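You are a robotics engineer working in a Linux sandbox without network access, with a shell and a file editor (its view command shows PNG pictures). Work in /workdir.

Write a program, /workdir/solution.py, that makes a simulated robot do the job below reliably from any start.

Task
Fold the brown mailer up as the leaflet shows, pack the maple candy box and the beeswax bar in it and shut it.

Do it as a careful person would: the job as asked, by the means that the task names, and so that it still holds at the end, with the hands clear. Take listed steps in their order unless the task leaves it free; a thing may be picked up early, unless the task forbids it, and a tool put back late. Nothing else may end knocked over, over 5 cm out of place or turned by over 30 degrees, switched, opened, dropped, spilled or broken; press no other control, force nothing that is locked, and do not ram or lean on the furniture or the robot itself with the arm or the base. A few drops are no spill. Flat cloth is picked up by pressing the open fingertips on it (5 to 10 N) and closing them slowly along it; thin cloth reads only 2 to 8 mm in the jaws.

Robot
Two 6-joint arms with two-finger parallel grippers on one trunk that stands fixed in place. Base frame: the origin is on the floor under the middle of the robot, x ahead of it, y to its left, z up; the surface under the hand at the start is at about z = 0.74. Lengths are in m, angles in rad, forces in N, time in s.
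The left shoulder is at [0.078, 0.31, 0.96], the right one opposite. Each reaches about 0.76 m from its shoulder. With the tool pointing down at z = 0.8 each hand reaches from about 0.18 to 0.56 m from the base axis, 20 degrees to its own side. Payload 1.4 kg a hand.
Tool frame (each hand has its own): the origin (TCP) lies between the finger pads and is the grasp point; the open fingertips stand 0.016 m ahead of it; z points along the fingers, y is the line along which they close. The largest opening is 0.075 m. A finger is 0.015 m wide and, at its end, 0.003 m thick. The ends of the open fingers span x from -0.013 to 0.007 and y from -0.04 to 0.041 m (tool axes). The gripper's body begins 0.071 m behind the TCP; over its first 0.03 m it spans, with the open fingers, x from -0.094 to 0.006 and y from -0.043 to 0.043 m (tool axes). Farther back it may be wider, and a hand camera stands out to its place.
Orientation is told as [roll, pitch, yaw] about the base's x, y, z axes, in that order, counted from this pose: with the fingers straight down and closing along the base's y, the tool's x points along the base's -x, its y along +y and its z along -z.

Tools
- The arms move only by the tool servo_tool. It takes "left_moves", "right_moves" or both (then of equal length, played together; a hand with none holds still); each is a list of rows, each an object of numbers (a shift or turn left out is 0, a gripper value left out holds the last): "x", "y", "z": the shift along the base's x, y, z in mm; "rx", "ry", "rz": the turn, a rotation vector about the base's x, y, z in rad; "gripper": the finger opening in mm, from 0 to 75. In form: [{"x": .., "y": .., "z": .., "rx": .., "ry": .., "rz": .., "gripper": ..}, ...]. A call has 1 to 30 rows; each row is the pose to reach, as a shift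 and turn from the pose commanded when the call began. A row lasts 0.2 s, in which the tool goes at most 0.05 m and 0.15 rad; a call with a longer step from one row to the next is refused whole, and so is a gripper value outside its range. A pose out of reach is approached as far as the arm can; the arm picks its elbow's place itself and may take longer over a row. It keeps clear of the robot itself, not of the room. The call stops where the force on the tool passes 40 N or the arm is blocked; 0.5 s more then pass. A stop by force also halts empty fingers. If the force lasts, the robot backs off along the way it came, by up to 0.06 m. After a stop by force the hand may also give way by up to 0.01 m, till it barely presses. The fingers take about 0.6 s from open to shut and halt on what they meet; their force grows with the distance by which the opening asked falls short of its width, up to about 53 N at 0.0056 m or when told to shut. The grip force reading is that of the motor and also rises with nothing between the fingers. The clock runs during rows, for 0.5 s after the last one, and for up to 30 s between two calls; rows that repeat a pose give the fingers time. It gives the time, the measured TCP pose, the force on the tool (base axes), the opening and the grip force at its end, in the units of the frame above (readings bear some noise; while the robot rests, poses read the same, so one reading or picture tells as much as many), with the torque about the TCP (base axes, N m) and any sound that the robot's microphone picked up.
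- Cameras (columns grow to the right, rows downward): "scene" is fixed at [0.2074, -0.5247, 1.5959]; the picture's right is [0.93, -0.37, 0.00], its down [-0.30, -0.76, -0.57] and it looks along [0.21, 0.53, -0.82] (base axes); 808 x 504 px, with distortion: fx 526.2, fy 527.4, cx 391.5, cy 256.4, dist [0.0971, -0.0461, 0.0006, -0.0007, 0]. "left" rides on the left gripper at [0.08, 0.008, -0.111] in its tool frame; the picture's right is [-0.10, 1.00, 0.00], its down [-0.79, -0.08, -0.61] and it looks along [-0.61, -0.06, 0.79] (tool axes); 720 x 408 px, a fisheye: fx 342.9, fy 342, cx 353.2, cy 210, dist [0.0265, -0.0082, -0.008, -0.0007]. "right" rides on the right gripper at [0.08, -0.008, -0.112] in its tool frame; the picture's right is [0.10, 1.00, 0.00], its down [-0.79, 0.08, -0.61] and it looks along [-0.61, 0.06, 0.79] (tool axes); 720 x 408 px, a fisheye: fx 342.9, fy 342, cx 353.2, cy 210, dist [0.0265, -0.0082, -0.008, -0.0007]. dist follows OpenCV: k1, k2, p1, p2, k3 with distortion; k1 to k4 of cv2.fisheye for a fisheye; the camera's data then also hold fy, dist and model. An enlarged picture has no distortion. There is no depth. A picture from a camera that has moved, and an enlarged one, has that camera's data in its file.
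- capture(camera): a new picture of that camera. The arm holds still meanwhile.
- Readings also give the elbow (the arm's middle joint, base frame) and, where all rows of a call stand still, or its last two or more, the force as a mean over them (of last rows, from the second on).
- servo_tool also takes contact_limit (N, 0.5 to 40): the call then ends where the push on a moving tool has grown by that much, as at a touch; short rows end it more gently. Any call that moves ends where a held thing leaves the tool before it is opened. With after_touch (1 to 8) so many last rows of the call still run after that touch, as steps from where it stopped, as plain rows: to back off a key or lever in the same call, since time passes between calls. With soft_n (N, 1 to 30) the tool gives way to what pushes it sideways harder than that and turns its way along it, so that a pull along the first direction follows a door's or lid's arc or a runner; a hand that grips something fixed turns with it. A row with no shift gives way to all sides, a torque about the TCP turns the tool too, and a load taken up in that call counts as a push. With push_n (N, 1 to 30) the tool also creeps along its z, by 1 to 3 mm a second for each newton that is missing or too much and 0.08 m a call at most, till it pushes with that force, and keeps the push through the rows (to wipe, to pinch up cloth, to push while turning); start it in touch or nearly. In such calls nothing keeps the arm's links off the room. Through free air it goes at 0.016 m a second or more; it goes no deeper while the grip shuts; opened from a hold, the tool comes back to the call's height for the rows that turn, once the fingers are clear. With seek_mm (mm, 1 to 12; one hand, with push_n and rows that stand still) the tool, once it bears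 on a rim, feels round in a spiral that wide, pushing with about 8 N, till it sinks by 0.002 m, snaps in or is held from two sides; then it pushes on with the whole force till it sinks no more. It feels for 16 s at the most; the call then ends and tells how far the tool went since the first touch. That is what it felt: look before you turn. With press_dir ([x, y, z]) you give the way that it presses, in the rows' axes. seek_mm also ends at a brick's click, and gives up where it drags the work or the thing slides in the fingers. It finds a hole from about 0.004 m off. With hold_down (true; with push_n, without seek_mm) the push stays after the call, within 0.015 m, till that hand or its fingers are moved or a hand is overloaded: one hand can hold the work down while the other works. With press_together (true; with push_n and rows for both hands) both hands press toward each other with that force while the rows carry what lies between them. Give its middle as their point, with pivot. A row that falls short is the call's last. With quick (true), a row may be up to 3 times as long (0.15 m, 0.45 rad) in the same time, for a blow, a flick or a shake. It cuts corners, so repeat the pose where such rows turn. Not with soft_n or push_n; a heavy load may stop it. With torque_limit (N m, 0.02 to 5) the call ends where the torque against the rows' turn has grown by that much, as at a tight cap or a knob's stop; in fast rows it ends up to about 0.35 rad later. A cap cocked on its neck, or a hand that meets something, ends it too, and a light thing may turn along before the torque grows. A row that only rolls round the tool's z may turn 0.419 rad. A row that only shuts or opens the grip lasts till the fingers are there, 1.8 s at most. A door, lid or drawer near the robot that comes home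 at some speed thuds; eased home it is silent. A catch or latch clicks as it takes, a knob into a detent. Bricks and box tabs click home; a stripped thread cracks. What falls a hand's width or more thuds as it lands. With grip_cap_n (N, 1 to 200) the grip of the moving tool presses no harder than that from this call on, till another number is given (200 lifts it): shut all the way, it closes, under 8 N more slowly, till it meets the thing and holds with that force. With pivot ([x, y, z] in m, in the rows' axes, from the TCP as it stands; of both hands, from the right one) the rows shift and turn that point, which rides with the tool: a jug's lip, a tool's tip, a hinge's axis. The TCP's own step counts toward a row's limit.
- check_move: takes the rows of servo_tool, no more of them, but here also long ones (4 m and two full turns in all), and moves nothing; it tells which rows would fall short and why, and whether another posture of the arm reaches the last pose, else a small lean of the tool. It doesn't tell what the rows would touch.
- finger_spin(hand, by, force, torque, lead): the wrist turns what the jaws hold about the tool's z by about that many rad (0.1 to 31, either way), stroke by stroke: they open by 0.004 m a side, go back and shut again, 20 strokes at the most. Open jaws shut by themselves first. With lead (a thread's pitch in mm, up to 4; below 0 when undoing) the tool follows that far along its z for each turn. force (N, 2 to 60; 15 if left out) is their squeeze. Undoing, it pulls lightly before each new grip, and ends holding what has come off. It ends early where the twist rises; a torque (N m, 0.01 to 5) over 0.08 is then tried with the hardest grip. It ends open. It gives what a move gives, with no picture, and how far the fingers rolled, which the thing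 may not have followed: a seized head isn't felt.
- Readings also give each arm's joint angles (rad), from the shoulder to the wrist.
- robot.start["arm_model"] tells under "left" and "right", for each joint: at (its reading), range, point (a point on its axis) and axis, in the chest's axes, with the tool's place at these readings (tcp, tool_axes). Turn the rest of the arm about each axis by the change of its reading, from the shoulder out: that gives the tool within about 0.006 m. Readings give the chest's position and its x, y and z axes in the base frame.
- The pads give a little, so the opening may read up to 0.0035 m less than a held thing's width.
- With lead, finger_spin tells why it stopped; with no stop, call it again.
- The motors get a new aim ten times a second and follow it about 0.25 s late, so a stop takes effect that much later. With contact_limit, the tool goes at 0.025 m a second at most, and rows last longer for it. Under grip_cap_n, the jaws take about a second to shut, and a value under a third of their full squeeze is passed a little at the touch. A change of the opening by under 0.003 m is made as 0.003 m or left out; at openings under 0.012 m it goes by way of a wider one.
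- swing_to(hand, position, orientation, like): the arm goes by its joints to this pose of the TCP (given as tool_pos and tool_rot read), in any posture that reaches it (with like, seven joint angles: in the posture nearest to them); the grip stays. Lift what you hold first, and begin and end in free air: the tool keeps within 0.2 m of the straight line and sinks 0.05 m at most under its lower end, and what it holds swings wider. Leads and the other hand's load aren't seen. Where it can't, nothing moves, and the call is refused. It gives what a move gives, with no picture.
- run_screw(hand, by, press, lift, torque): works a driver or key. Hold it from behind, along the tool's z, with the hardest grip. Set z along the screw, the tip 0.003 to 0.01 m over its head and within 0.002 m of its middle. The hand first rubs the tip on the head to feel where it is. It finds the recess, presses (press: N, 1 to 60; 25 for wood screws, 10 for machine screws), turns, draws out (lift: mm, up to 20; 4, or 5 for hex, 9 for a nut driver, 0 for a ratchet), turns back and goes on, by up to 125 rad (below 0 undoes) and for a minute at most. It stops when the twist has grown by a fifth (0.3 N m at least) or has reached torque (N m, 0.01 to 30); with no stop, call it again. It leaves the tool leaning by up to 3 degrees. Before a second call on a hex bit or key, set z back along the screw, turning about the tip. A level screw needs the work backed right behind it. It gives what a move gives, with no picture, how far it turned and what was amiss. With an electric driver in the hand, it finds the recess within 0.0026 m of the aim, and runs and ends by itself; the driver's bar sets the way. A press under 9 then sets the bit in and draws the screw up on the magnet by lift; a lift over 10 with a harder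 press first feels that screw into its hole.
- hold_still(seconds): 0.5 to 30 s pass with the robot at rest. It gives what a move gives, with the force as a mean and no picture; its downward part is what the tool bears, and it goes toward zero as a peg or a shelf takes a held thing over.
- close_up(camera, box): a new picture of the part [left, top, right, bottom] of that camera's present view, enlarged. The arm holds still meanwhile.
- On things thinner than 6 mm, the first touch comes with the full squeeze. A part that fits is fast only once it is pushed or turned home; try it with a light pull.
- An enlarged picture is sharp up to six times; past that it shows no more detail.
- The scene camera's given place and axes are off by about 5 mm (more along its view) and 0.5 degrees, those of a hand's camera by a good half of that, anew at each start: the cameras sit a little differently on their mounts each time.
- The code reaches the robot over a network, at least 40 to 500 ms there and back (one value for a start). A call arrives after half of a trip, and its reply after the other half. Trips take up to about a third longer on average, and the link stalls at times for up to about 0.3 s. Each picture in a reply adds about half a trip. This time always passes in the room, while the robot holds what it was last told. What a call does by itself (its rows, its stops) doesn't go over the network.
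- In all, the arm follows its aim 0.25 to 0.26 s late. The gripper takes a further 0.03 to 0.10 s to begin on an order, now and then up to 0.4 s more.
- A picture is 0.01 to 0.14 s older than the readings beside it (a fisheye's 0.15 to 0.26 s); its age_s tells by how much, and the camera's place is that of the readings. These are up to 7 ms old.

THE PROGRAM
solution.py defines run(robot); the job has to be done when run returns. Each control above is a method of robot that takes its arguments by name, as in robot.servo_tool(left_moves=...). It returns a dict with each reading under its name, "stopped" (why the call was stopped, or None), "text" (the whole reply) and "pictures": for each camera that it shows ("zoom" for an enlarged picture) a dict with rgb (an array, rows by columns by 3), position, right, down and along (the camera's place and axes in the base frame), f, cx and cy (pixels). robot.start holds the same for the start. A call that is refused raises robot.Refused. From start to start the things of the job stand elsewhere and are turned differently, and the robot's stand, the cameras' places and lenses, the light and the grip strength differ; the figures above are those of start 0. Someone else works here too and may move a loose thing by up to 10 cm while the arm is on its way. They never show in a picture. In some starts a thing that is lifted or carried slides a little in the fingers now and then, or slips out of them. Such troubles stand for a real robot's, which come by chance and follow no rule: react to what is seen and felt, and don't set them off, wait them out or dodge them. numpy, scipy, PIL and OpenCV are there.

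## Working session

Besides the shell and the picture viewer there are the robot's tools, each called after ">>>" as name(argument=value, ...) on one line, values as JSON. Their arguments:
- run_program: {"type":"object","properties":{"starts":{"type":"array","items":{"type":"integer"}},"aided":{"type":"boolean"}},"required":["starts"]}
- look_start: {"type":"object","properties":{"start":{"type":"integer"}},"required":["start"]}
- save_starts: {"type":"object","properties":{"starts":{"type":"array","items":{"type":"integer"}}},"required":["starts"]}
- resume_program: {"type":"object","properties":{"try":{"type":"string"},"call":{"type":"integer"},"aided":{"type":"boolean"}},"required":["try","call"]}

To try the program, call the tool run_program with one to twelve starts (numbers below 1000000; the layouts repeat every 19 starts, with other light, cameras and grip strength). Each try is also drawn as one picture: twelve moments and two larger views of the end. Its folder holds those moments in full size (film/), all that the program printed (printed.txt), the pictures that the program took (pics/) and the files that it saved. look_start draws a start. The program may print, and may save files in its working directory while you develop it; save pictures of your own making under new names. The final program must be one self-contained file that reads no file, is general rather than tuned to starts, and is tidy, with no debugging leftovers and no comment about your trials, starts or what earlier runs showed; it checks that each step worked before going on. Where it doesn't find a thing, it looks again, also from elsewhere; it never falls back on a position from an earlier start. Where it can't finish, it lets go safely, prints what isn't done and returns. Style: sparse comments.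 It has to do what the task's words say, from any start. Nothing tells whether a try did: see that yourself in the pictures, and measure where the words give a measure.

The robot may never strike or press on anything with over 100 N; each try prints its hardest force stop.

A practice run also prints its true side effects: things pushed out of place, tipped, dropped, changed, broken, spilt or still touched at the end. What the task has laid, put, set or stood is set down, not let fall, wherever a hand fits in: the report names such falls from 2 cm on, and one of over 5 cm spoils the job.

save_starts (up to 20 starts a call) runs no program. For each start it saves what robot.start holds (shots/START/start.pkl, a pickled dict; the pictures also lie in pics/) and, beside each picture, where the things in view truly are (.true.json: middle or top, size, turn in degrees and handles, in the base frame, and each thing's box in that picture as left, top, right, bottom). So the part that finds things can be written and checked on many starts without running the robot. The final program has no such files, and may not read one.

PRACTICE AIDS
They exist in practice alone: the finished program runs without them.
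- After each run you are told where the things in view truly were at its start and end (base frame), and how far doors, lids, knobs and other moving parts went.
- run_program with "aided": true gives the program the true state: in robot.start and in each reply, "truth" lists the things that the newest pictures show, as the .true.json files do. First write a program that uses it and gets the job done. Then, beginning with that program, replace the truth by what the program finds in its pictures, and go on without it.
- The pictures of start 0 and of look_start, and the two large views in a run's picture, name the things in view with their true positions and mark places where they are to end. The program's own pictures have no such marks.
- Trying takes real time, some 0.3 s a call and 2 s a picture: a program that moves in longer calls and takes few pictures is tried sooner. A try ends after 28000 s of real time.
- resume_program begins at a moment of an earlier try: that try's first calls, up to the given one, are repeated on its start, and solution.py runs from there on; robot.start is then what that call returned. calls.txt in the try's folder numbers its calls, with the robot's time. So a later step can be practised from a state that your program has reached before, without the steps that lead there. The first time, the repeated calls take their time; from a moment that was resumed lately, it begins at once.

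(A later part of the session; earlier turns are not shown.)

```bash
cd /workdir && cat src/a_core.py src/b_motion.py && cat dev/m.sh dev/s.sh
```

```text
"""Folds the mailer, packs the candy box and the beeswax bar, and shuts the lid.

Lengths are in mm and hinge angles in degrees. The mailer's frame has its origin on the table under
the middle of its base, u from the front wall toward the lid, v to the left and z up.
"""
import contextlib
import functools
import itertools
import re

import cv2
import numpy as np
from scipy.ndimage import map_coordinates
from scipy.optimize import least_squares
from scipy.spatial.transform import Rotation

TABLE = 740.0
CARD = 2.8
TIP = 16.0
DOWN = np.diag([-1.0, 1.0, -1.0])
UP = np.array([0.0, 0.0, 1.0])
LEFT, RIGHT = 1, -1


class Trouble(Exception):
    """A step did not work."""


def check(good, complaint):
    if not good:
        raise Trouble(complaint)


def retry(done, action, attempts, recover):
    complaint = 'the step had no effect'
    for attempt in range(attempts):
        if done():
            return
        if attempt: print('   RETRY', getattr(action, 'func', action).__name__, attempt)  #D
        try:
            action(attempt)
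        except Trouble as trouble:
            complaint = trouble
            print('   TROUBLE', trouble)  #D
            recover()
    check(done(), complaint)


def turn(vector):
    return cv2.Rodrigues(np.asarray(vector, float))[0]


def turn_of(R):
    return Rotation.from_matrix(R).as_rotvec()


def Rx(deg):
    return turn([np.radians(deg), 0, 0])


def Ry(deg):
    return turn([0, np.radians(deg), 0])


def Rz(deg):
    return turn([0, 0, np.radians(deg)])


def cos(deg):
    return np.cos(np.radians(deg))


def sin(deg):
    return np.sin(np.radians(deg))


def norm(v):
    return np.linalg.norm(v, axis=-1)


# ---------------------------------------------------------------- the arms' geometry

JOINT_RANGE = np.array([[-2.58, -1.54, 0.03, -1.54, 0.03, -2.06], [2.58, 2.06, 3.05, 1.54, 3.11, 2.06]])
AXES = np.array([[0, 0, 1], [0, 1, 0], [0, 1, 0], [0, 1, 0], [0, 0, -1], [1, 0, 0]], float)
LINKS = np.array([[20, 0, 0], [0, 0, 264], [245, 0, 60], [74, 0, 0], [0, 0, 0], [182.3, 0, -44]], float)
FLANGE = np.array([[0.0, 0, 1], [0, 1, 0], [-1, 0, 0]])
RAISED = np.array([0, 0, np.pi / 2, 0, np.pi / 2, 0])


def forward(side, q):
    """Fingertip, tool axes, and each joint's point and axis."""
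    p, R, points, axes = np.array([60.0, 300 * side, 960]), np.eye(3), [], []
    for axis, link, angle in zip(AXES, LINKS, q - RAISED):
        points.append(p)
        axes.append(R @ axis)
        R = R @ turn(axis * angle)
        p = p + R @ link
    return p, R @ FLANGE, np.array(points), np.array(axes)


def inverse(side, p, R):
    """Joint angles for a fingertip pose, and the margin to their limits (negative: out of reach)."""
    R = R @ FLANGE.T
    x, y, z = p - R @ LINKS[5] - [60, 300 * side, 960]
    azimuth = np.arctan2(y, x)
    R = turn([0, 0, -azimuth]) @ R
    pitch = np.arctan2(-R[2, 0], R[0, 0])
    x, z = np.hypot(x, y) - 20 - 74 * np.cos(pitch), z + 74 * np.sin(pitch)
    upper, fore = 264, np.hypot(245, 60)
    stretch = (x * x + z * z - upper ** 2 - fore ** 2) / (2 * upper * fore)
    bend = np.arccos(np.clip(stretch, -1, 1))
    shoulder = np.arctan2(x, z) - np.arctan2(fore * np.sin(bend), upper + fore * np.cos(bend))
    elbow = bend + np.arctan2(60, 245)
    q = np.array([azimuth, shoulder, elbow, pitch - shoulder - elbow + np.pi / 2,
                  np.arccos(np.clip(R[1, 0], -1, 1)), np.arctan2(-R[1, 2], R[1, 1])])
    margin = min((q - JOINT_RANGE[0]).min(), (JOINT_RANGE[1] - q).min(), 1 - stretch)
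    return np.clip(q, *JOINT_RANGE), margin


def arm_balls(side, q, gap):
    """The arm as spheres: rows of x, y, z and radius."""
    p, R, joints, axes = forward(side, q)
    hand = [(x, s * (gap / 2 + r), z, r) for s in (-1, 1)
            for z, back, r in ((-3, -5, 2), (-12, -13, 3), (-24, -24, 4), (-38, -36, 7), (-54, -56, 10))
            for x in np.linspace(back + r, 6.5 - r, 4)]
    hand += [(x, y, -80, 16) for x in (-10, -32, -55, -78) for y in (-30, 0, 30)]
    hand += [(-44, 0, z, 30) for z in (-115, -140, -165, -185)] + [(-85, 0, -112, 16)]
    hand += [(x, 6 * side, -140, 8) for x in (0, 20, 40, 60)] + [(88, 8 * side, -137, 16)]
    hand = np.array(hand, float)
    links = [(*(joints[4] - axes[4] * d), 33) for d in (30, 55)]
    links += [(*(joints[i] + (joints[i + 1] - joints[i]) * t), 40) for i in (1, 2) for t in np.linspace(0.3, 1, 6)]
    return np.r_[np.c_[p + hand[:, :3] @ R.T, hand[:, 3]], links]


def chest_room(balls):
    x, z, radius = balls[:-12, [0, 2, 3]].T
    return (np.hypot(np.maximum(x - 180, 0), np.maximum(np.abs(z - 868) - 25, 0)) - radius).min()


def room_between(a, b):
    return (norm(a[:, None, :3] - b[None, :, :3]) - a[:, None, 3] - b[None, :, 3]).min()


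# ---------------------------------------------------------------- the mailer's geometry

def mirrored(half):
    return half + [(u, -v) for u, v in half[::-1] if v]


def blank():
    """Each panel's parent, a point on its hinge, its direction from the hinge, and its flat outline."""
    panels = {
        'base': (None, (0, 0), (1, 0), mirrored([(-54, 88.3), (54, 88.3)])),
        'front': ('base', (-54, 0), (-1, 0), mirrored([(-107, 0), (-110, 7), (-117, 10), (-117, 85), (-54, 85)])),
        'back': ('base', (54, 0), (1, 0), mirrored([(54, 85), (117.1, 85)])),
        'lid': ('back', (117.1, 0), (1, 0), mirrored([(117.1, 77), (221.6, 77)])),
        'tuck': ('lid', (221.6, 0), (1, 0), mirrored([(221.6, 72.4), (257, 72.4), (266, 70.5), (273, 66),
                                                      (277.4, 59.3), (279.2, 51)]))}
    ear = [(57.7, 85), (57.7, 130.7), (61.8, 134.7), (99, 134.7), (113.7, 110), (115.2, 85)]
    flaps = {
        'front ear': ('front', 85, [(-u, v) for u, v in ear[::-1]]),
        'back ear': ('back', 85, ear),
        'wing': ('lid', 77, [(120.5, 77), (121.5, 86), (124.5, 93), (131, 103.7), (141.2, 114.2),
                             (154.2, 124.2), (165.2, 130.9), (196.5, 130.9), (215.7, 77)]),
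        'outer': ('base', 88.3, [(-55.7, 88.3), (-55.7, 151.3), (55.7, 151.3), (55.7, 88.3)]),
        'top': ('outer', 151.3, [(-52, 151.3), (-52, 158.2), (52, 158.2), (52, 151.3)]),
        'inner': ('top', 158.2, [(-51.8, 158.2), (-48.6, 218.9), (-40.3, 218.9), (-37, 221.7), (-20.5, 221.7),
                                 (-17, 218.9), (17, 218.9), (20.5, 221.7), (37, 221.7), (40.3, 218.9),
                                 (48.6, 218.9), (51.8, 158.2)])}
    for side in (LEFT, RIGHT):
        for name, (parent, hinge, outline) in flaps.items():
            panels[name, side] = (parent if parent in panels else (parent, side), (0, side * hinge), (0, side),
                                  [(u, side * v) for u, v in outline[::side]])
    return {name: (parent, np.array([*hinge, CARD / 2]), np.array([*out, 0.0]), np.array(outline, float))
            for name, (parent, hinge, out, outline) in panels.items()}


PANELS = blank()


def rim(step):
    """Points round each panel in flat coordinates: the panel's number, the point, and the way out of the panel."""
    rows = []
    for number, (_, _, _, outline) in enumerate(PANELS.values()):
        for a, b in zip(outline, np.roll(outline, -1, 0)):
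            count, along = max(1, round(norm(b - a) / step)), (b - a) / norm(b - a)
            rows += [(number, *(a + (b - a) * (i + 0.5) / count), CARD / 2, -along[1], along[0], 0)
                     for i in range(count)]
    rows = np.array(rows)
    return rows[:, 0].astype(int), rows[:, 1:4], rows[:, 4:]


def flat_map():
    """The panel's number at each mm of the flat blank."""
    numbers = np.full((600, 600), 255, np.uint8)
    for number, (_, _, _, outline) in enumerate(PANELS.values()):
        cv2.fillPoly(numbers, [np.int32(outline[:, ::-1] + 300.5)], number)
    return numbers


RIM_PANEL, RIM, RIM_OUT = rim(3)
RIM_STARTS = np.flatnonzero(np.diff(RIM_PANEL)) + 1
FLAT = flat_map()


def rolled_wall(side):
    return {(name, side): 90 for name in ('front ear', 'back ear', 'outer', 'top', 'inner')}


class Place:
    """A frame on the table."""

    def __init__(self, x, y, yaw):
        self.origin, self.R, self.yaw = np.array([x, y, TABLE]), Rz(yaw), yaw

    def world(self, p):
        return self.origin + np.asarray(p, float) @ self.R.T

    def local(self, p):
        return (p - self.origin) @ self.R

    def frames(self):
        return {'base': (self.R, self.origin)}


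class Mailer(Place):
    """Where the mailer lies and how far each hinge is folded."""

    def __init__(self, values):
        self.values = {**{name: 0.0 for name in PANELS}, **values}
        super().__init__(self['x'], self['y'], self['yaw'])

    def __getitem__(self, key):
        return self.values[key]

    def changed(self, values):
        return Mailer({**self.values, **values})

    def moved(self, by):
        return self.changed({key: self[key] + change for key, change in by.items()})

    def toward(self, values, t):
        return self.moved({key: (value - self[key]) * t for key, value in values.items()})

    def rolled(self, side):
        """A side wall springs far out again unless its tabs hold it."""
        return self['outer', side] > 80

    def free_hinges(self):
        """The hinges that can still turn, and whose panels are wide enough to show it."""
        fast = [key for side in (LEFT, RIGHT) if self.rolled(side) for key in rolled_wall(side)]
        return [key for key in PANELS if key not in ['base', ('top', LEFT), ('top', RIGHT), *fast]]

    def frames(self):
        """For each panel, R and t that take its flat coordinates to the base frame."""
        frames = {None: (self.R, self.origin)}
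        for name, (parent, hinge, out, _) in PANELS.items():
            R, t = frames[parent]
            folded = R @ turn(np.radians(self[name]) * np.array([out[1], -out[0], 0]))
            frames[name] = folded, t + (R - folded) @ hinge
        del frames[None]
        return frames

    def point(self, panel, u, v, z, side):
        """Where a point of the flat blank has got to, in the mailer's frame with v counted toward side."""
        R, t = self.frames()[panel]
        return self.local(R @ [u, v * side, z] + t) * [1, side, 1]

    def placed(self, panels, points):
        R, t = map(np.array, zip(*self.frames().values()))
        return np.einsum('nij,...nj->...ni', R[panels], points) + t[panels]

    def balls(self):
        points = self.placed(RIM_PANEL[::5], RIM[::5])
        return np.c_[points, np.full(len(points), 3)]


class Item:
    """A thing to pack: its size, its colour as weights on warmth and redness, and where it was last seen."""

    def __init__(self, name, size, colour):
        self.name, self.size, self.colour = name, np.array(size, float), colour
        self.corners, self.place = (np.indices((2, 2, 2)).reshape(3, -1).T - [0.5, 0.5, 0]) * size, None

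    def balls(self):
        points = np.array([(u, v, 0) for u in (-0.4, 0, 0.4) for v in (-0.25, 0.25)]) * self.size
        return np.c_[self.place.world(points), np.full(len(points), 20)]

# ---------------------------------------------------------------- moving the arms

STIFFNESS = np.array([80, 80, 80, 10, 10, 10.0])
DEADBAND = np.array([5.5, 7.7, 2, 12, 9.5, 11]) * 1e-3
DEADBAND_PER_LOAD = np.array([0, 1.7, 2.5, 5, 18, 0]) * 1e-3
SAG = np.array([0, 0.37, 0.47, 0, 5, 0]) * 1e-3
GIVE = np.array([0.05, 0.05, 0.03, 0.27, 0.2, 0.15])
PLAY = np.array([0.12, 0, 0, 0.13, 0.15, 0.06])
WEIGHTS = (np.arange(6)[:, None] <= [1, 2, 3, 5]) * [14.4, 9.6, 8.5, 6.9]
USUAL_TRIM = np.array([0] * 10 + [-0.85] + [0] * 6)
TRIM_SPREAD = np.array([0.8, 0.5, 0.5, 3, 3, 3, 15, 8, 5, 0.3, 0.2, 2.5, 2.5, 2.5, 0.3, 0.3, 0.3])


class Aim:
    """A pose of the point between the fingertips, the opening, the force to press with, and mm a row."""

    def __init__(self, p, R, gap, force=(0, 0, 0), pace=35, back=0):
        self.p, self.R, self.gap, self.pace = np.array(p, float), R, gap, pace
        self.force, self.back = np.array(force, float), back

    def toward(self, other, t):
        return Aim(self.p + (other.p - self.p) * t, turn(turn_of(other.R @ self.R.T) * t) @ self.R,
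                   self.gap + (other.gap - self.gap) * t, self.force + (other.force - self.force) * t,
                   back=max(self.back, other.back))

    def steps_to(self, other, length, angle):
        return max(norm(other.p - self.p) / length, norm(turn_of(other.R @ self.R.T)) / angle,
                   norm(other.force - self.force) / 4, abs(other.gap - self.gap) / 25)

    def shifted(self, by=(0, 0, 0), gap=None, force=(0, 0, 0), pace=35):
        return Aim(self.p + by, self.R, self.gap if gap is None else gap, force, pace)

    def turned(self, pivot, R):
        return Aim(pivot + R @ (self.p - pivot), R @ self.R, self.gap, R @ self.force, self.pace)

    def row(self, start):
        shift = self.p - start.p - (self.R - start.R)[:, 2] * TIP
        values = np.r_[shift, turn_of(self.R @ start.R.T), np.clip(self.gap, 0, 75)]
        return dict(zip(('x', 'y', 'z', 'rx', 'ry', 'rz', 'gripper'), map(float, values)))


class Arm:
    """One arm. Its trim holds what the motors' readings miss: six joint offsets, a shift of the hand,
    a tilt of the arm's foot, and a shift and turn of the camera on its mount."""

    def __init__(self, side, start):
        self.side, self.name = side, 'left' if side == LEFT else 'right'
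        self.trim = USUAL_TRIM.copy()
        model = start['arm_model'][self.name]
        R = Rotation.from_matrix(np.array(model['tool_axes']).T).as_matrix()
        self.sent = Aim((np.array(model['tcp']) + start['chest position']) * 1000 + R[:, 2] * TIP, R, 75)
        self.read(start)
        self.take_over(self.sent)
        view = View(start['pictures'][self.name])
        self.mount = (view.p - self.reading.p) @ self.reading.R, self.reading.R.T @ view.R

    def read(self, reply):
        R = Rotation.from_euler('xyz', reply[self.name + '_tool_rot']).as_matrix() @ DOWN
        self.gap = reply[self.name + '_finger_gap'] * 1000
        self.reading = Aim(np.array(reply[self.name + '_tool_pos']) * 1000 + R[:, 2] * TIP, R, self.gap)
        self.motors = inverse(self.side, self.reading.p, R)[0]
        self.torque = STIFFNESS * (inverse(self.side, self.sent.p, self.sent.R)[0] - self.motors)
        self.q = self.motors + self.error(self.motors, self.torque, self.trim)
        self.p, self.R = forward(self.side, self.q)[:2]
        self.force = np.array(reply[self.name + '_wrist_force'])

    def has_card(self):
        return 1 < self.gap < 6

    def holds(self, item):
        return abs(self.gap - item.size[1]) < 5

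    def weight(self, q):
        """The torque that gravity puts on each joint."""
        p, R, joints, axes = forward(self.side, q)
        centres = np.array([joints[1:3].mean(0), joints[2:4].mean(0), joints[4], p + R @ [-44, 0, -120]])
        levers = WEIGHTS @ centres - WEIGHTS.sum(1)[:, None] * joints
        return (np.cross(UP, levers) * axes).sum(1) / 1000

    def error(self, motors, torque, trim):
        """How far the joints truly stand from the motors."""
        p, _, joints, axes = forward(self.side, motors)
        jacobian = np.r_[np.cross(axes, p - joints).T, axes.T]
        tilt = np.radians([*trim[9:11], 0])
        shift, lean = np.linalg.solve(jacobian, np.c_[[*trim[6:9], 0, 0, 0], [*np.cross(tilt, p - joints[0]), *tilt]]).T
        load = self.weight(motors) - torque
        return (np.radians(trim[:6] + GIVE * load + PLAY * np.tanh(load / 0.1))
                + shift / max(1, np.abs(shift).max() / 0.168) + lean)

    def motors_for(self, q, torque=0):
        motors = q
        for _ in range(3):
            motors = q - self.error(motors, torque, self.trim)
        return motors

    def camera(self, motors, torque, trim):
        p, R = forward(self.side, motors + self.error(motors, torque, trim))[:2]
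        return p + R @ (self.mount[0] + trim[11:14]), R @ turn(np.radians(trim[14:])) @ self.mount[1]

    def balls(self, aim):
        return arm_balls(self.side, inverse(self.side, aim.p, aim.R)[0], aim.gap)

    def room(self, aim):
        """Roughly how many mm the aim stays off the joints' limits and the robot's chest."""
        q, margin = inverse(self.side, aim.p, aim.R)
        if margin < 0:
            return 200 * margin
        motors = q - self.error(q, 0, self.trim)
        margin = min(margin, (motors - JOINT_RANGE[0]).min(), (JOINT_RANGE[1] - motors).min())
        return min(200 * margin, *(chest_room(arm_balls(self.side, angles, aim.gap)) for angles in (q, motors)))

    def take_over(self, commanded):
        self.sent, self.aim = commanded, Aim(self.p, self.R, commanded.gap)
        self.last_q, self.heading = self.q, np.zeros(6)

    def command(self, aim):
        """The pose to command so that soft, sticky joints come to the aim and press as it asks."""
        q = inverse(self.side, aim.p, aim.R)[0]
        self.heading = np.clip(self.heading + (q - self.last_q) / 0.002, -1, 1)
        self.last_q = q
        p, _, joints, axes = forward(self.side, q)
        weight = self.weight(q)
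        lead = (DEADBAND + DEADBAND_PER_LOAD * np.abs(weight)) * self.heading - SAG * weight
        torque = np.cross(axes, p - aim.R[:, 2] * aim.back - joints) @ aim.force / 1000 + STIFFNESS * lead
        return Aim(*forward(self.side, self.motors_for(q, torque) + torque / STIFFNESS)[:2], aim.gap)


class Hands:
    def __init__(self, robot):
        self.robot, self.clicks = robot, 0
        self.left, self.right = self.arms = [Arm(side, robot.start) for side in (LEFT, RIGHT)]

    def other(self, arm):
        return self.right if arm is self.left else self.left

    def call(self, control, **arguments):
        try:
            return getattr(self.robot, control)(**arguments)
        except self.robot.Refused as refusal:
            raise Trouble(refusal) from refusal

    def read(self, reply):
        self.reply = reply
        self.clicks += str(reply.get('heard')).count('click')
        for arm in self.arms:
            arm.read(reply)

    def wait(self, seconds):
        self.read(self.call('hold_still', seconds=seconds))

    def settle(self, arm):
        """A stop leaves the commanded pose unknown by a little; this sets it anew, in free air."""
        self.read(self.call(
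            'swing_to', hand=arm.name, position=((arm.sent.p - arm.sent.R[:, 2] * TIP) / 1000).tolist(),
            orientation=Rotation.from_matrix(arm.sent.R @ DOWN).as_euler('xyz').tolist()))

    def go(self, arm, *aims, **options):
        self.move({arm: aims}, **options)

    def move(self, paths, rest=0, carrying=False, **options):
        """Takes each arm through its aims."""
        dev_move(self, paths)  #D
        for arm, aims in paths.items():
            check(min(map(arm.room, aims)) > min(0, arm.room(arm.aim) - 1), f'the {arm.name} arm cannot reach')
        commands = []
        for leg in range(max(map(len, paths.values()))):
            goals = {arm: aims[min(leg, len(aims) - 1)] for arm, aims in paths.items()}
            count = int(max(arm.aim.steps_to(goal, goal.pace, 0.125) for arm, goal in goals.items()) - 1e-6) + 1
            commands += [[arm.command(arm.aim.toward(goals[arm], (i + 1) / count)) if arm in goals else arm.sent
                          for arm in self.arms] for i in range(count)]
            for arm in goals:
                arm.aim = goals[arm]
        commands, moving = commands + commands[-1:] * rest, list(paths)
        while commands:
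            rows = [[arm.sent for arm in self.arms]]
            for command in commands:
                pairs = list(zip(rows[-1], command))
                parts = int(max(a.steps_to(b, 46, 0.145) for a, b in pairs) - 1e-6) + 1
                rows += [[a.toward(b, (k + 1) / parts) for a, b in pairs] for k in range(parts)]
            rows, commands = rows[1:31], rows[31:]
            self.send(moving, rows, **options)
            if self.reply['stopped']:
                slid, moving = re.search(r'stopped in row (\d+).*held thing left', self.reply['text']), self.arms
                for arm in self.arms:
                    arm.sent = arm.reading.shifted(gap=arm.sent.gap)
                check(slid and not carrying, self.reply['stopped'])
                commands = rows[int(slid[1]):] + commands or rows[-1:]
                options.pop('grip_cap_n', None)
            check('out of reach' not in self.reply['text'], 'an arm fell short')

    def send(self, moving, rows, **options):
        for arm, commands in zip(self.arms, zip(*rows)):
            if arm in moving:
                options[arm.name + '_moves'] = [command.row(arm.sent) for command in commands]
        reply = self.call('servo_tool', **options)
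        self.left.sent, self.right.sent = rows[-1]
        self.read(reply)
python3 dev/mk.py "$@"
#!/bin/bash
# short summary of the last multi-start run (or run number $1), extra grep pattern $2
n=${1:-$(ls runs | tail -1 | cut -c1-3)}; date +%T
for d in runs/${n}_*; do echo "--- $d"; grep -E "SAW|TROUBLE|RETRY|FAILED|failed|tight|route|= shut|^real|Gave|!!${2:+|$2}" $d/printed.txt | grep -v "click, click'\]" | cut -c1-170; done
```

```bash
cd /workdir && sed -n 286,322p src/e_job.py && cat src/d_job.py
```

```text
        """The ways to grip the item, best first."""
        def merit(grip):
            arm, place, near, out = grip
            aim = self.on_item(arm, place, 4, near=near, out=out)
            room = min(arm.room(aim), arm.room(aim.shifted(UP * 45)), room_between(arm.balls(aim)[16:], self.m.balls()) + 10)
            return min(room, 30) - abs(out) / 2 - abs(near - 15) / 20 + arm.side * place.origin[1] / 100

        grip = max(((arm, Place(*item.place.origin[:2], item.place.yaw + flip), near, out) for arm in self.arms
                    for flip in (0, 180) for near in nears for out in (0, -5, 5, -10, 10)), key=merit)
        check(merit(grip) > 3, f'the {item.name} is out of reach')
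        return grip

    def pick(self, item, nears):
        """Takes the item up, once a look from just above shows it where it is expected."""
        for _ in range(6):
            if not item.place:
                self.search(item)
            arm, place, near, out = self.grips(item, nears)
            self.travel({arm: self.on_item(arm, place, 45, near=near, out=out)}, rest=2)
            error, item.place = find_item(item, self.view(arm))
            dev_item(self, item, error, near, out)  #D
            if error > 3.5:
                item.place = None
                continue
            skew = (item.place.yaw - place.yaw + 90) % 180 - 90
            if norm(item.place.origin - place.origin) > 15 or abs(skew) > 10:
                continue
            place = Place(*item.place.origin[:2], place.yaw + skew)
            aim = self.on_item(arm, place, 5 + abs(out) / 3, near=near, out=out, pace=10)
            self.go(arm, aim.shifted(UP * 25, pace=12), aim, rest=1)
            self.go(arm, aim.shifted(gap=0), grip_cap_n=10, rest=5)
            say(self, 'grip', arm)  #D
            if arm.holds(item):
                self.go(arm, aim.shifted(UP * 18, gap=0, pace=9), carrying=True)
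                return arm, near
            self.go(arm, aim, aim.shifted(UP * 45))
        raise Trouble(f'the {item.name} could not be gripped')


# ---------------------------------------------------------------- knowing the table and getting about

SURVEY = [(330, 200, 200, 0, 0, 45), (305, 140, 190, 10, -15, 0), (400, 250, 170, 0, 10, 100),
          (450, 150, 90, 25, 15, 80), (340, 300, 110, 0, -5, 75), (290, 150, 75, 30, -15, 50),
          (330, 90, 90, 55, -10, 10), (350, 100, 130, 35, -10, -25), (400, 80, 70, 45, 10, 60),
          (310, 130, 70, 30, 0, 110), (380, 200, 70, 5, 10, 70), (350, 170, 150, 15, 0, 90)]
SEARCH = [(380, 330, 170, 0, 0, 0), (360, 250, 190, 0, 0, -45), (420, 400, 170, 0, 0, 60), (330, 330, 160, 0, -15, 0)]
ROOM = Place(0, 0, 0)


class Workplace(Hands):
    """The hands, and what is known of the table: m is the mailer, seen its last measure, hope what is to change."""

    def __init__(self, robot):
        super().__init__(robot)
        self.items = [Item('maple candy box', (92, 54, 18), (0, 8)), Item('beeswax bar', (86, 40, 17), (1.8, -2.7))]
        self.m = self.seen = self.far = None
        self.hope, self.leeway, self.bare = {}, 14, np.zeros(GRID.shape[:2], bool)

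    def at(self, arm, u, v, z, out=0, near=0, spin=0, yaw=0, roll=0, gap=0, finger=0, force=(0, 0, 0), pace=30,
           back=0, m=None, panel='base'):
        """An aim in the mailer's frame, or riding on one of its panels, with v counted toward the arm's own side.

        The hand leans out to that side and near to the robot; finger picks the pad that goes to the point."""
        (axes, origin), side = (m or self.m).frames()[panel], arm.side
        R = axes @ Ry(-roll) @ Rz(yaw * side) @ Rx(-out * side) @ Ry(-near) @ Rz(-spin * side) @ DOWN
        return Aim(origin + axes @ [u, v * side, z] - R[:, 1] * side * finger * gap / 2, R, gap,
                   axes @ (np.array(force) * [1, side, 1]), pace, back)

    def where(self, arm, finger=0):
        return self.m.local(arm.p + arm.R[:, 1] * arm.side * finger * arm.gap / 2) * [1, arm.side, 1]

    def route(self, arm, goal, obstacles, load=0):
        """The shortest of some detours that keeps clear of the obstacles and within reach."""
        def state(aim):
            balls = arm.balls(aim)
            x, _, z, radius = balls.T
            return balls[:, :3], np.array([room_between(np.r_[balls, [[*aim.p, load]]], obstacles), arm.room(aim) - 5,
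                                           (z - radius).min() - TABLE + 8,
                                           (self.far + 0.25 * (z - TABLE) - x - radius).min()])

        start = arm.aim.shifted()
        ends = [state(start), state(goal)]

        @functools.cache
        def cost(a, b):
            steps, total = a.steps_to(b, 25, 0.15), 0
            for t in np.linspace(0, 1, int(steps) + 2)[1:]:
                points, rooms = state(a.toward(b, t))
                wanted = np.min([end_rooms + 0.2 * norm(points - end).max() for end, end_rooms in ends], 0)
                total += (np.maximum(np.minimum(wanted, 28) - rooms, 0) ** 2).sum() / 25
            return total + steps

        def detours(aim):
            back, out = -aim.R[:, 2], np.array([0, arm.side, 0])
            return [aim] + [aim.shifted(by, pace=28) for by in (
                back * 45, back * 100, UP * 45, UP * 95, UP * 45 + out * 70, UP * 20 + out * 150)]

        best, way = np.inf, None
        for least, a, b in sorted(((cost(start, a) + a.steps_to(b, 25, 0.15) + cost(b, goal), a, b) for a, b in
                                   itertools.product(detours(start), detours(goal))), key=lambda row: row[0]):
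            if least < best and cost(start, a) + cost(a, b) + cost(b, goal) < best:
                best, way = cost(start, a) + cost(a, b) + cost(b, goal), [start, a, b.shifted(pace=28), goal]
                bad = best - least  #D
        if bad > 25: print(f'   route {arm.name} bad {bad:.0f}', ends[0][1], ends[1][1])  #D
        return way

    def travel(self, goals, load=None, **options):
        """Takes the arms to their goals through free air."""
        things = [self.m.balls()] + [item.balls() for item in self.items if item.place and item is not load]
        paths = {}
        for arm, goal in goals.items():
            other = self.other(arm)
            obstacles = np.concatenate([*things, other.balls(goals.get(other, other.aim))])
            paths[arm] = self.route(arm, goal.shifted(pace=22), obstacles, 45 if load else 0)
        self.move(paths, carrying=bool(load), **options)

    def lift(self, arm, by=25):
        self.go(arm, arm.aim.shifted(), arm.aim.shifted(UP * by, pace=15))

    def let_go(self):
        """Eases off wherever the hands have got to, opens them and draws them back."""
        def ease(arm):
            return [arm.aim.shifted(), arm.aim.shifted(gap=min(75, arm.gap + 12))]

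        def withdraw(arm):
            ways = [arm.aim.shifted(UP * up - arm.aim.R[:, 2] * back, pace=15)
                    for back, up in ((70, 15), (40, 40), (0, 50), (0, 0))]
            return [max(ways, key=lambda aim: min(25, arm.room(aim)))]

        for path, arms, cap in ((ease, self.arms, 10), (withdraw, self.arms[:1], 200), (withdraw, self.arms[1:], 200)):
            for arm in arms:
                arm.take_over(arm.sent)
            with contextlib.suppress(Trouble):
                self.move({arm: path(arm) for arm in arms}, rest=2, grip_cap_n=cap)

    def view(self, arm):
        reply = self.call('capture', camera=arm.name)
        view = View(reply['pictures'][arm.name], arm.camera(arm.motors, arm.torque, arm.trim))
        view.arms = np.concatenate([arm_balls(each.side, each.q, each.gap) for each in self.arms])
        dev_view(self, arm, view)  #D
        return view

    def pose_both(self, *posture, middle=0):
        self.move({arm: [self.at(arm, *posture, gap=75, m=Place(0, middle, 0))] for arm in self.arms}, rest=2)

    def find_mailer(self, attempt):
        self.pose_both(300 + 30 * attempt, 400 + 30 * attempt, 200)
        scene = View(self.call('capture', camera='scene')['pictures']['scene'])
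        self.pose_both(330, 200 + 20 * attempt, 200, 0, 0, 70)
        self.m = find_blank([scene, *map(self.view, self.arms)])
        m, count = fit(self.m, [scene], {'x': 30, 'y': 30, 'yaw': 10})
        print('blank', np.array([[each[k] for k in ('x', 'y', 'yaw')] for each in (self.m, m)]).ravel(), count)  #D
        if count > 80:
            self.m = m
        self.calibrate([6, 6, 0.4] if count > 80 else [25, 25, 5])
        self.survey()

    def calibrate(self, spread):
        """Finds both arms' trims, and the blank's place within that spread, from pictures of the flat blank."""
        shots = []
        for number, posture in enumerate(SURVEY):
            self.pose_both(*posture, middle=np.clip(0.4 * self.m['y'], -50, 50) + (0, 70, -70)[number % 3])
            for arm in self.arms:
                view = self.view(arm)
                if fit(self.m, [view], {}, (25, 5), (50, 40, 30, 30, 20, 14, 10, 6, 3, 3))[1] > 150:
                    shots.append((arm, arm.motors, arm.torque, self.m.local(view.p), self.m.R.T @ view.R))

        def unpack(x):
            trims = dict(zip(self.arms, USUAL_TRIM + x[3:].reshape(2, -1) * TRIM_SPREAD))
            return trims, self.m.changed({k: self.m[k] + d for k, d in zip(('x', 'y', 'yaw'), x[:3] * spread)})

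        def misses(x):
            trims, m = unpack(x)
            rows = [x]
            for arm, motors, torque, p_seen, R_seen in shots:
                p, R = arm.camera(motors, torque, trims[arm])
                rows += [(m.local(p + R[:, 2] * 150) - p_seen - R_seen[:, 2] * 150) / 0.7,
                         np.degrees(turn_of(m.R.T @ R @ R_seen.T)) / 0.12]
            return np.concatenate(rows)

        solution = least_squares(misses, np.zeros(3 + 2 * len(USUAL_TRIM)), loss='soft_l1', f_scale=2, ftol=1e-3)
        print('cal', len(shots), np.sqrt(np.mean(solution.fun ** 2)).round(2), np.abs(solution.fun).mean().round(2))  #D
        check(len(shots) >= 16 and np.abs(solution.fun).mean() < 1.5, 'the pictures of the blank disagree')
        trims, self.m = unpack(solution.x)
        self.seen = self.m
        for arm in self.arms:
            arm.trim = trims[arm]
            arm.read(self.reply)
            arm.take_over(arm.sent)
        gauge(self)  #D

    def survey(self):
        """Maps the bare table and finds the items."""
        errors = {item: 3.5 for item in self.items}
        for number, posture in enumerate([(350, 110, 150, 0, 10, 0)] + SEARCH):
            if number > 1 and max(errors.values()) < 3:
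                break
            self.pose_both(*posture)
            for view in map(self.view, self.arms):
                self.bare |= sample(view.warmth, view.pixels(GRID)) < -0.1
                for item in self.items:
                    error, place = find_item(item, view)
                    if error < errors[item]:
                        errors[item], item.place = error, place
        bare = cv2.morphologyEx(self.bare.astype(np.uint8), cv2.MORPH_OPEN, np.ones((3, 3)))
        for thing in [self.m] + [item for item in self.items if item.place]:
            cells = cv2.convexHull(np.int32((thing.balls()[:, :3] - GRID[0, 0])[:, 1::-1] / CELL))
            cv2.fillConvexPoly(bare, cells, 1)
        self.bare = cv2.morphologyEx(bare, cv2.MORPH_CLOSE, np.ones((11, 11))) > 0
        ahead = (GRID[..., 0] > 500) & (np.abs(GRID[..., 1] + 50) < 100)
        self.far = GRID[ahead & ~self.bare][:, 0].min(initial=900)
        print('far', self.far, [round(e, 1) for e in errors.values()]); cv2.imwrite('bare.png', self.bare * np.uint8(255))  #D

    def look(self):
        """Measures the mailer anew from both sides, and returns the views from above."""
        hope, self.hope = self.hope, {}
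        self.m = self.seen.changed(hope)
        for aside in (0, 30, -25):
            over, views = Place(np.clip(self.m['x'] + 60 * cos(self.m['back']), 370, 470) + abs(aside),
                                np.clip(self.m['y'] + aside, -120, 120), np.clip(self.m['yaw'], -10, 10)), []
            for posture in ((-42, 130, 275, 9, 18, 90), (10, 190, 140, 33, 0, 90)):
                self.travel({arm: self.at(arm, *posture, gap=75, m=over) for arm in self.arms}, rest=2)
                views += map(self.view, self.arms)
            kept = [keep(view) for view in views]  #D
            self.m, misfit = measure(self.seen, hope, views, self.bare)
            for side in filter(self.m.rolled, (LEFT, RIGHT)):
                self.m = self.m.changed(rolled_wall(side))
            dev_look(self, kept, hope, misfit)  #D
            if misfit < 5000:
                self.seen = self.m
                return views[:2]
        raise Trouble('the mailer has no shape that can be made out')

    def bring(self, x, y, yaw):
        """Slides the mailer to where both hands can work on it."""
        goal = {'x': x, 'y': y, 'yaw': yaw}
        for _ in range(5):
            leeway, self.leeway = self.leeway, 14
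            if max(np.hypot(x - self.m['x'], y - self.m['y']), 2.8 * abs(yaw - self.m['yaw'])) < leeway:
                return
            self.hope = goal
            (self.tow if self.m['front'] > 65 else self.drag)(goal)
            say(self, 'moved')  #D
            self.look()
        raise Trouble('the mailer would not slide into place')

    def drag(self, goal):
        """Slides the blank with a fingertip on either side."""
        flat = int(self.m['back'] < 10)
        spots = [(0, 124)] * flat + [(0, 140), (35, 140)] + [(80, 115), (180, 112)] * flat
        places, paths = [self.m.toward(goal, t) for t in np.linspace(0, 1, 5)], {}
        ways = [max(([self.at(arm, u, v, 4 + spin / 30, out=out, spin=spin, yaw=-m.yaw * arm.side, m=m) for m in places]
                     for u, v in spots for out, spin in [(30, 0), (30, 45)] * flat + [(42, 90)]),
                    key=lambda way: min(45, arm.room(way[0]), arm.room(way[0].toward(way[-1], 1.25)))) for arm in self.arms]
        shifts = [way[-1].p - way[0].p for way in ways]
        for arm, way, shift in zip(self.arms, ways, shifts):
            ahead, force = shift / norm(shift), max(5, 9 * norm(shift) / norm(shifts).max())
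            way = [aim.shifted((shift / 4 + ahead * 4) * t, force=force * (0.55 * ahead - UP), pace=10)
                   for aim, t in zip(way, np.linspace(-0.5, 0.5, 5))]
            paths[arm] = [way[0].shifted(UP * 12), way[0].shifted(pace=4), way[0].shifted(force=-force * UP), *way[1:],
                          way[-1].shifted(force=-force * UP), way[-1].shifted(), way[-1].shifted(UP * 30)]
        self.travel({arm: path[0].shifted(UP * 15) for arm, path in paths.items()})
        self.move(paths)

    def on_front(self, arm, angle, gap=0, height=33, force=0, m=None):
        return self.at(arm, -54 - height * cos(angle), 45, 1.4 + height * sin(angle), out=35, spin=90,
                       roll=90 - angle, gap=gap, force=(0, 0, -force), pace=12, m=m)

    def take_front(self, arm):
        angle = self.m['front']
        self.travel({arm: self.on_front(arm, angle, 44, 88)})
        self.go(arm, self.on_front(arm, angle, 44), self.on_front(arm, angle), rest=3)
        say(self, 'take front', arm)  #D
        check(arm.has_card(), 'the fingers missed the front wall')

    def leave_front(self, arm, m=None):
        self.go(arm, self.on_front(arm, 88, m=m), self.on_front(arm, 88, 36, m=m), self.on_front(arm, 88, 36, 88, m=m))

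    def tow(self, goal):
        """Slides the box by its front wall."""
        arm = self.left if self.m['y'] > 0 else self.right
        self.stand_by(self.other(arm))
        self.take_front(arm)
        self.go(arm, *[self.on_front(arm, 88, m=self.m.toward(goal, t)) for t in np.linspace(0, 1, 4)], rest=2)
        self.leave_front(arm, self.m.changed(goal))

    def stand_by(self, arm):
        self.travel({arm: self.at(arm, -10, 210, 110, out=25, spin=80, gap=75)})

    def bear(self, arm, aim, force):
        """Comes down on the aim from its own side and keeps pressing."""
        self.travel({arm: aim.shifted(self.m.R @ [0, 15 * arm.side, 25])})
        self.go(arm, aim.shifted(UP * 10, pace=10), aim.shifted(pace=4), aim.shifted(force=-UP * force))
        say(self, 'hold', arm)  #D

    def press(self, arm, u, v, force, yaw=0, gap=70, out=40):
        """Holds a flat panel down."""
        self.bear(arm, self.at(arm, u, v, 5, out=out, spin=90, yaw=yaw, gap=gap), force)
```

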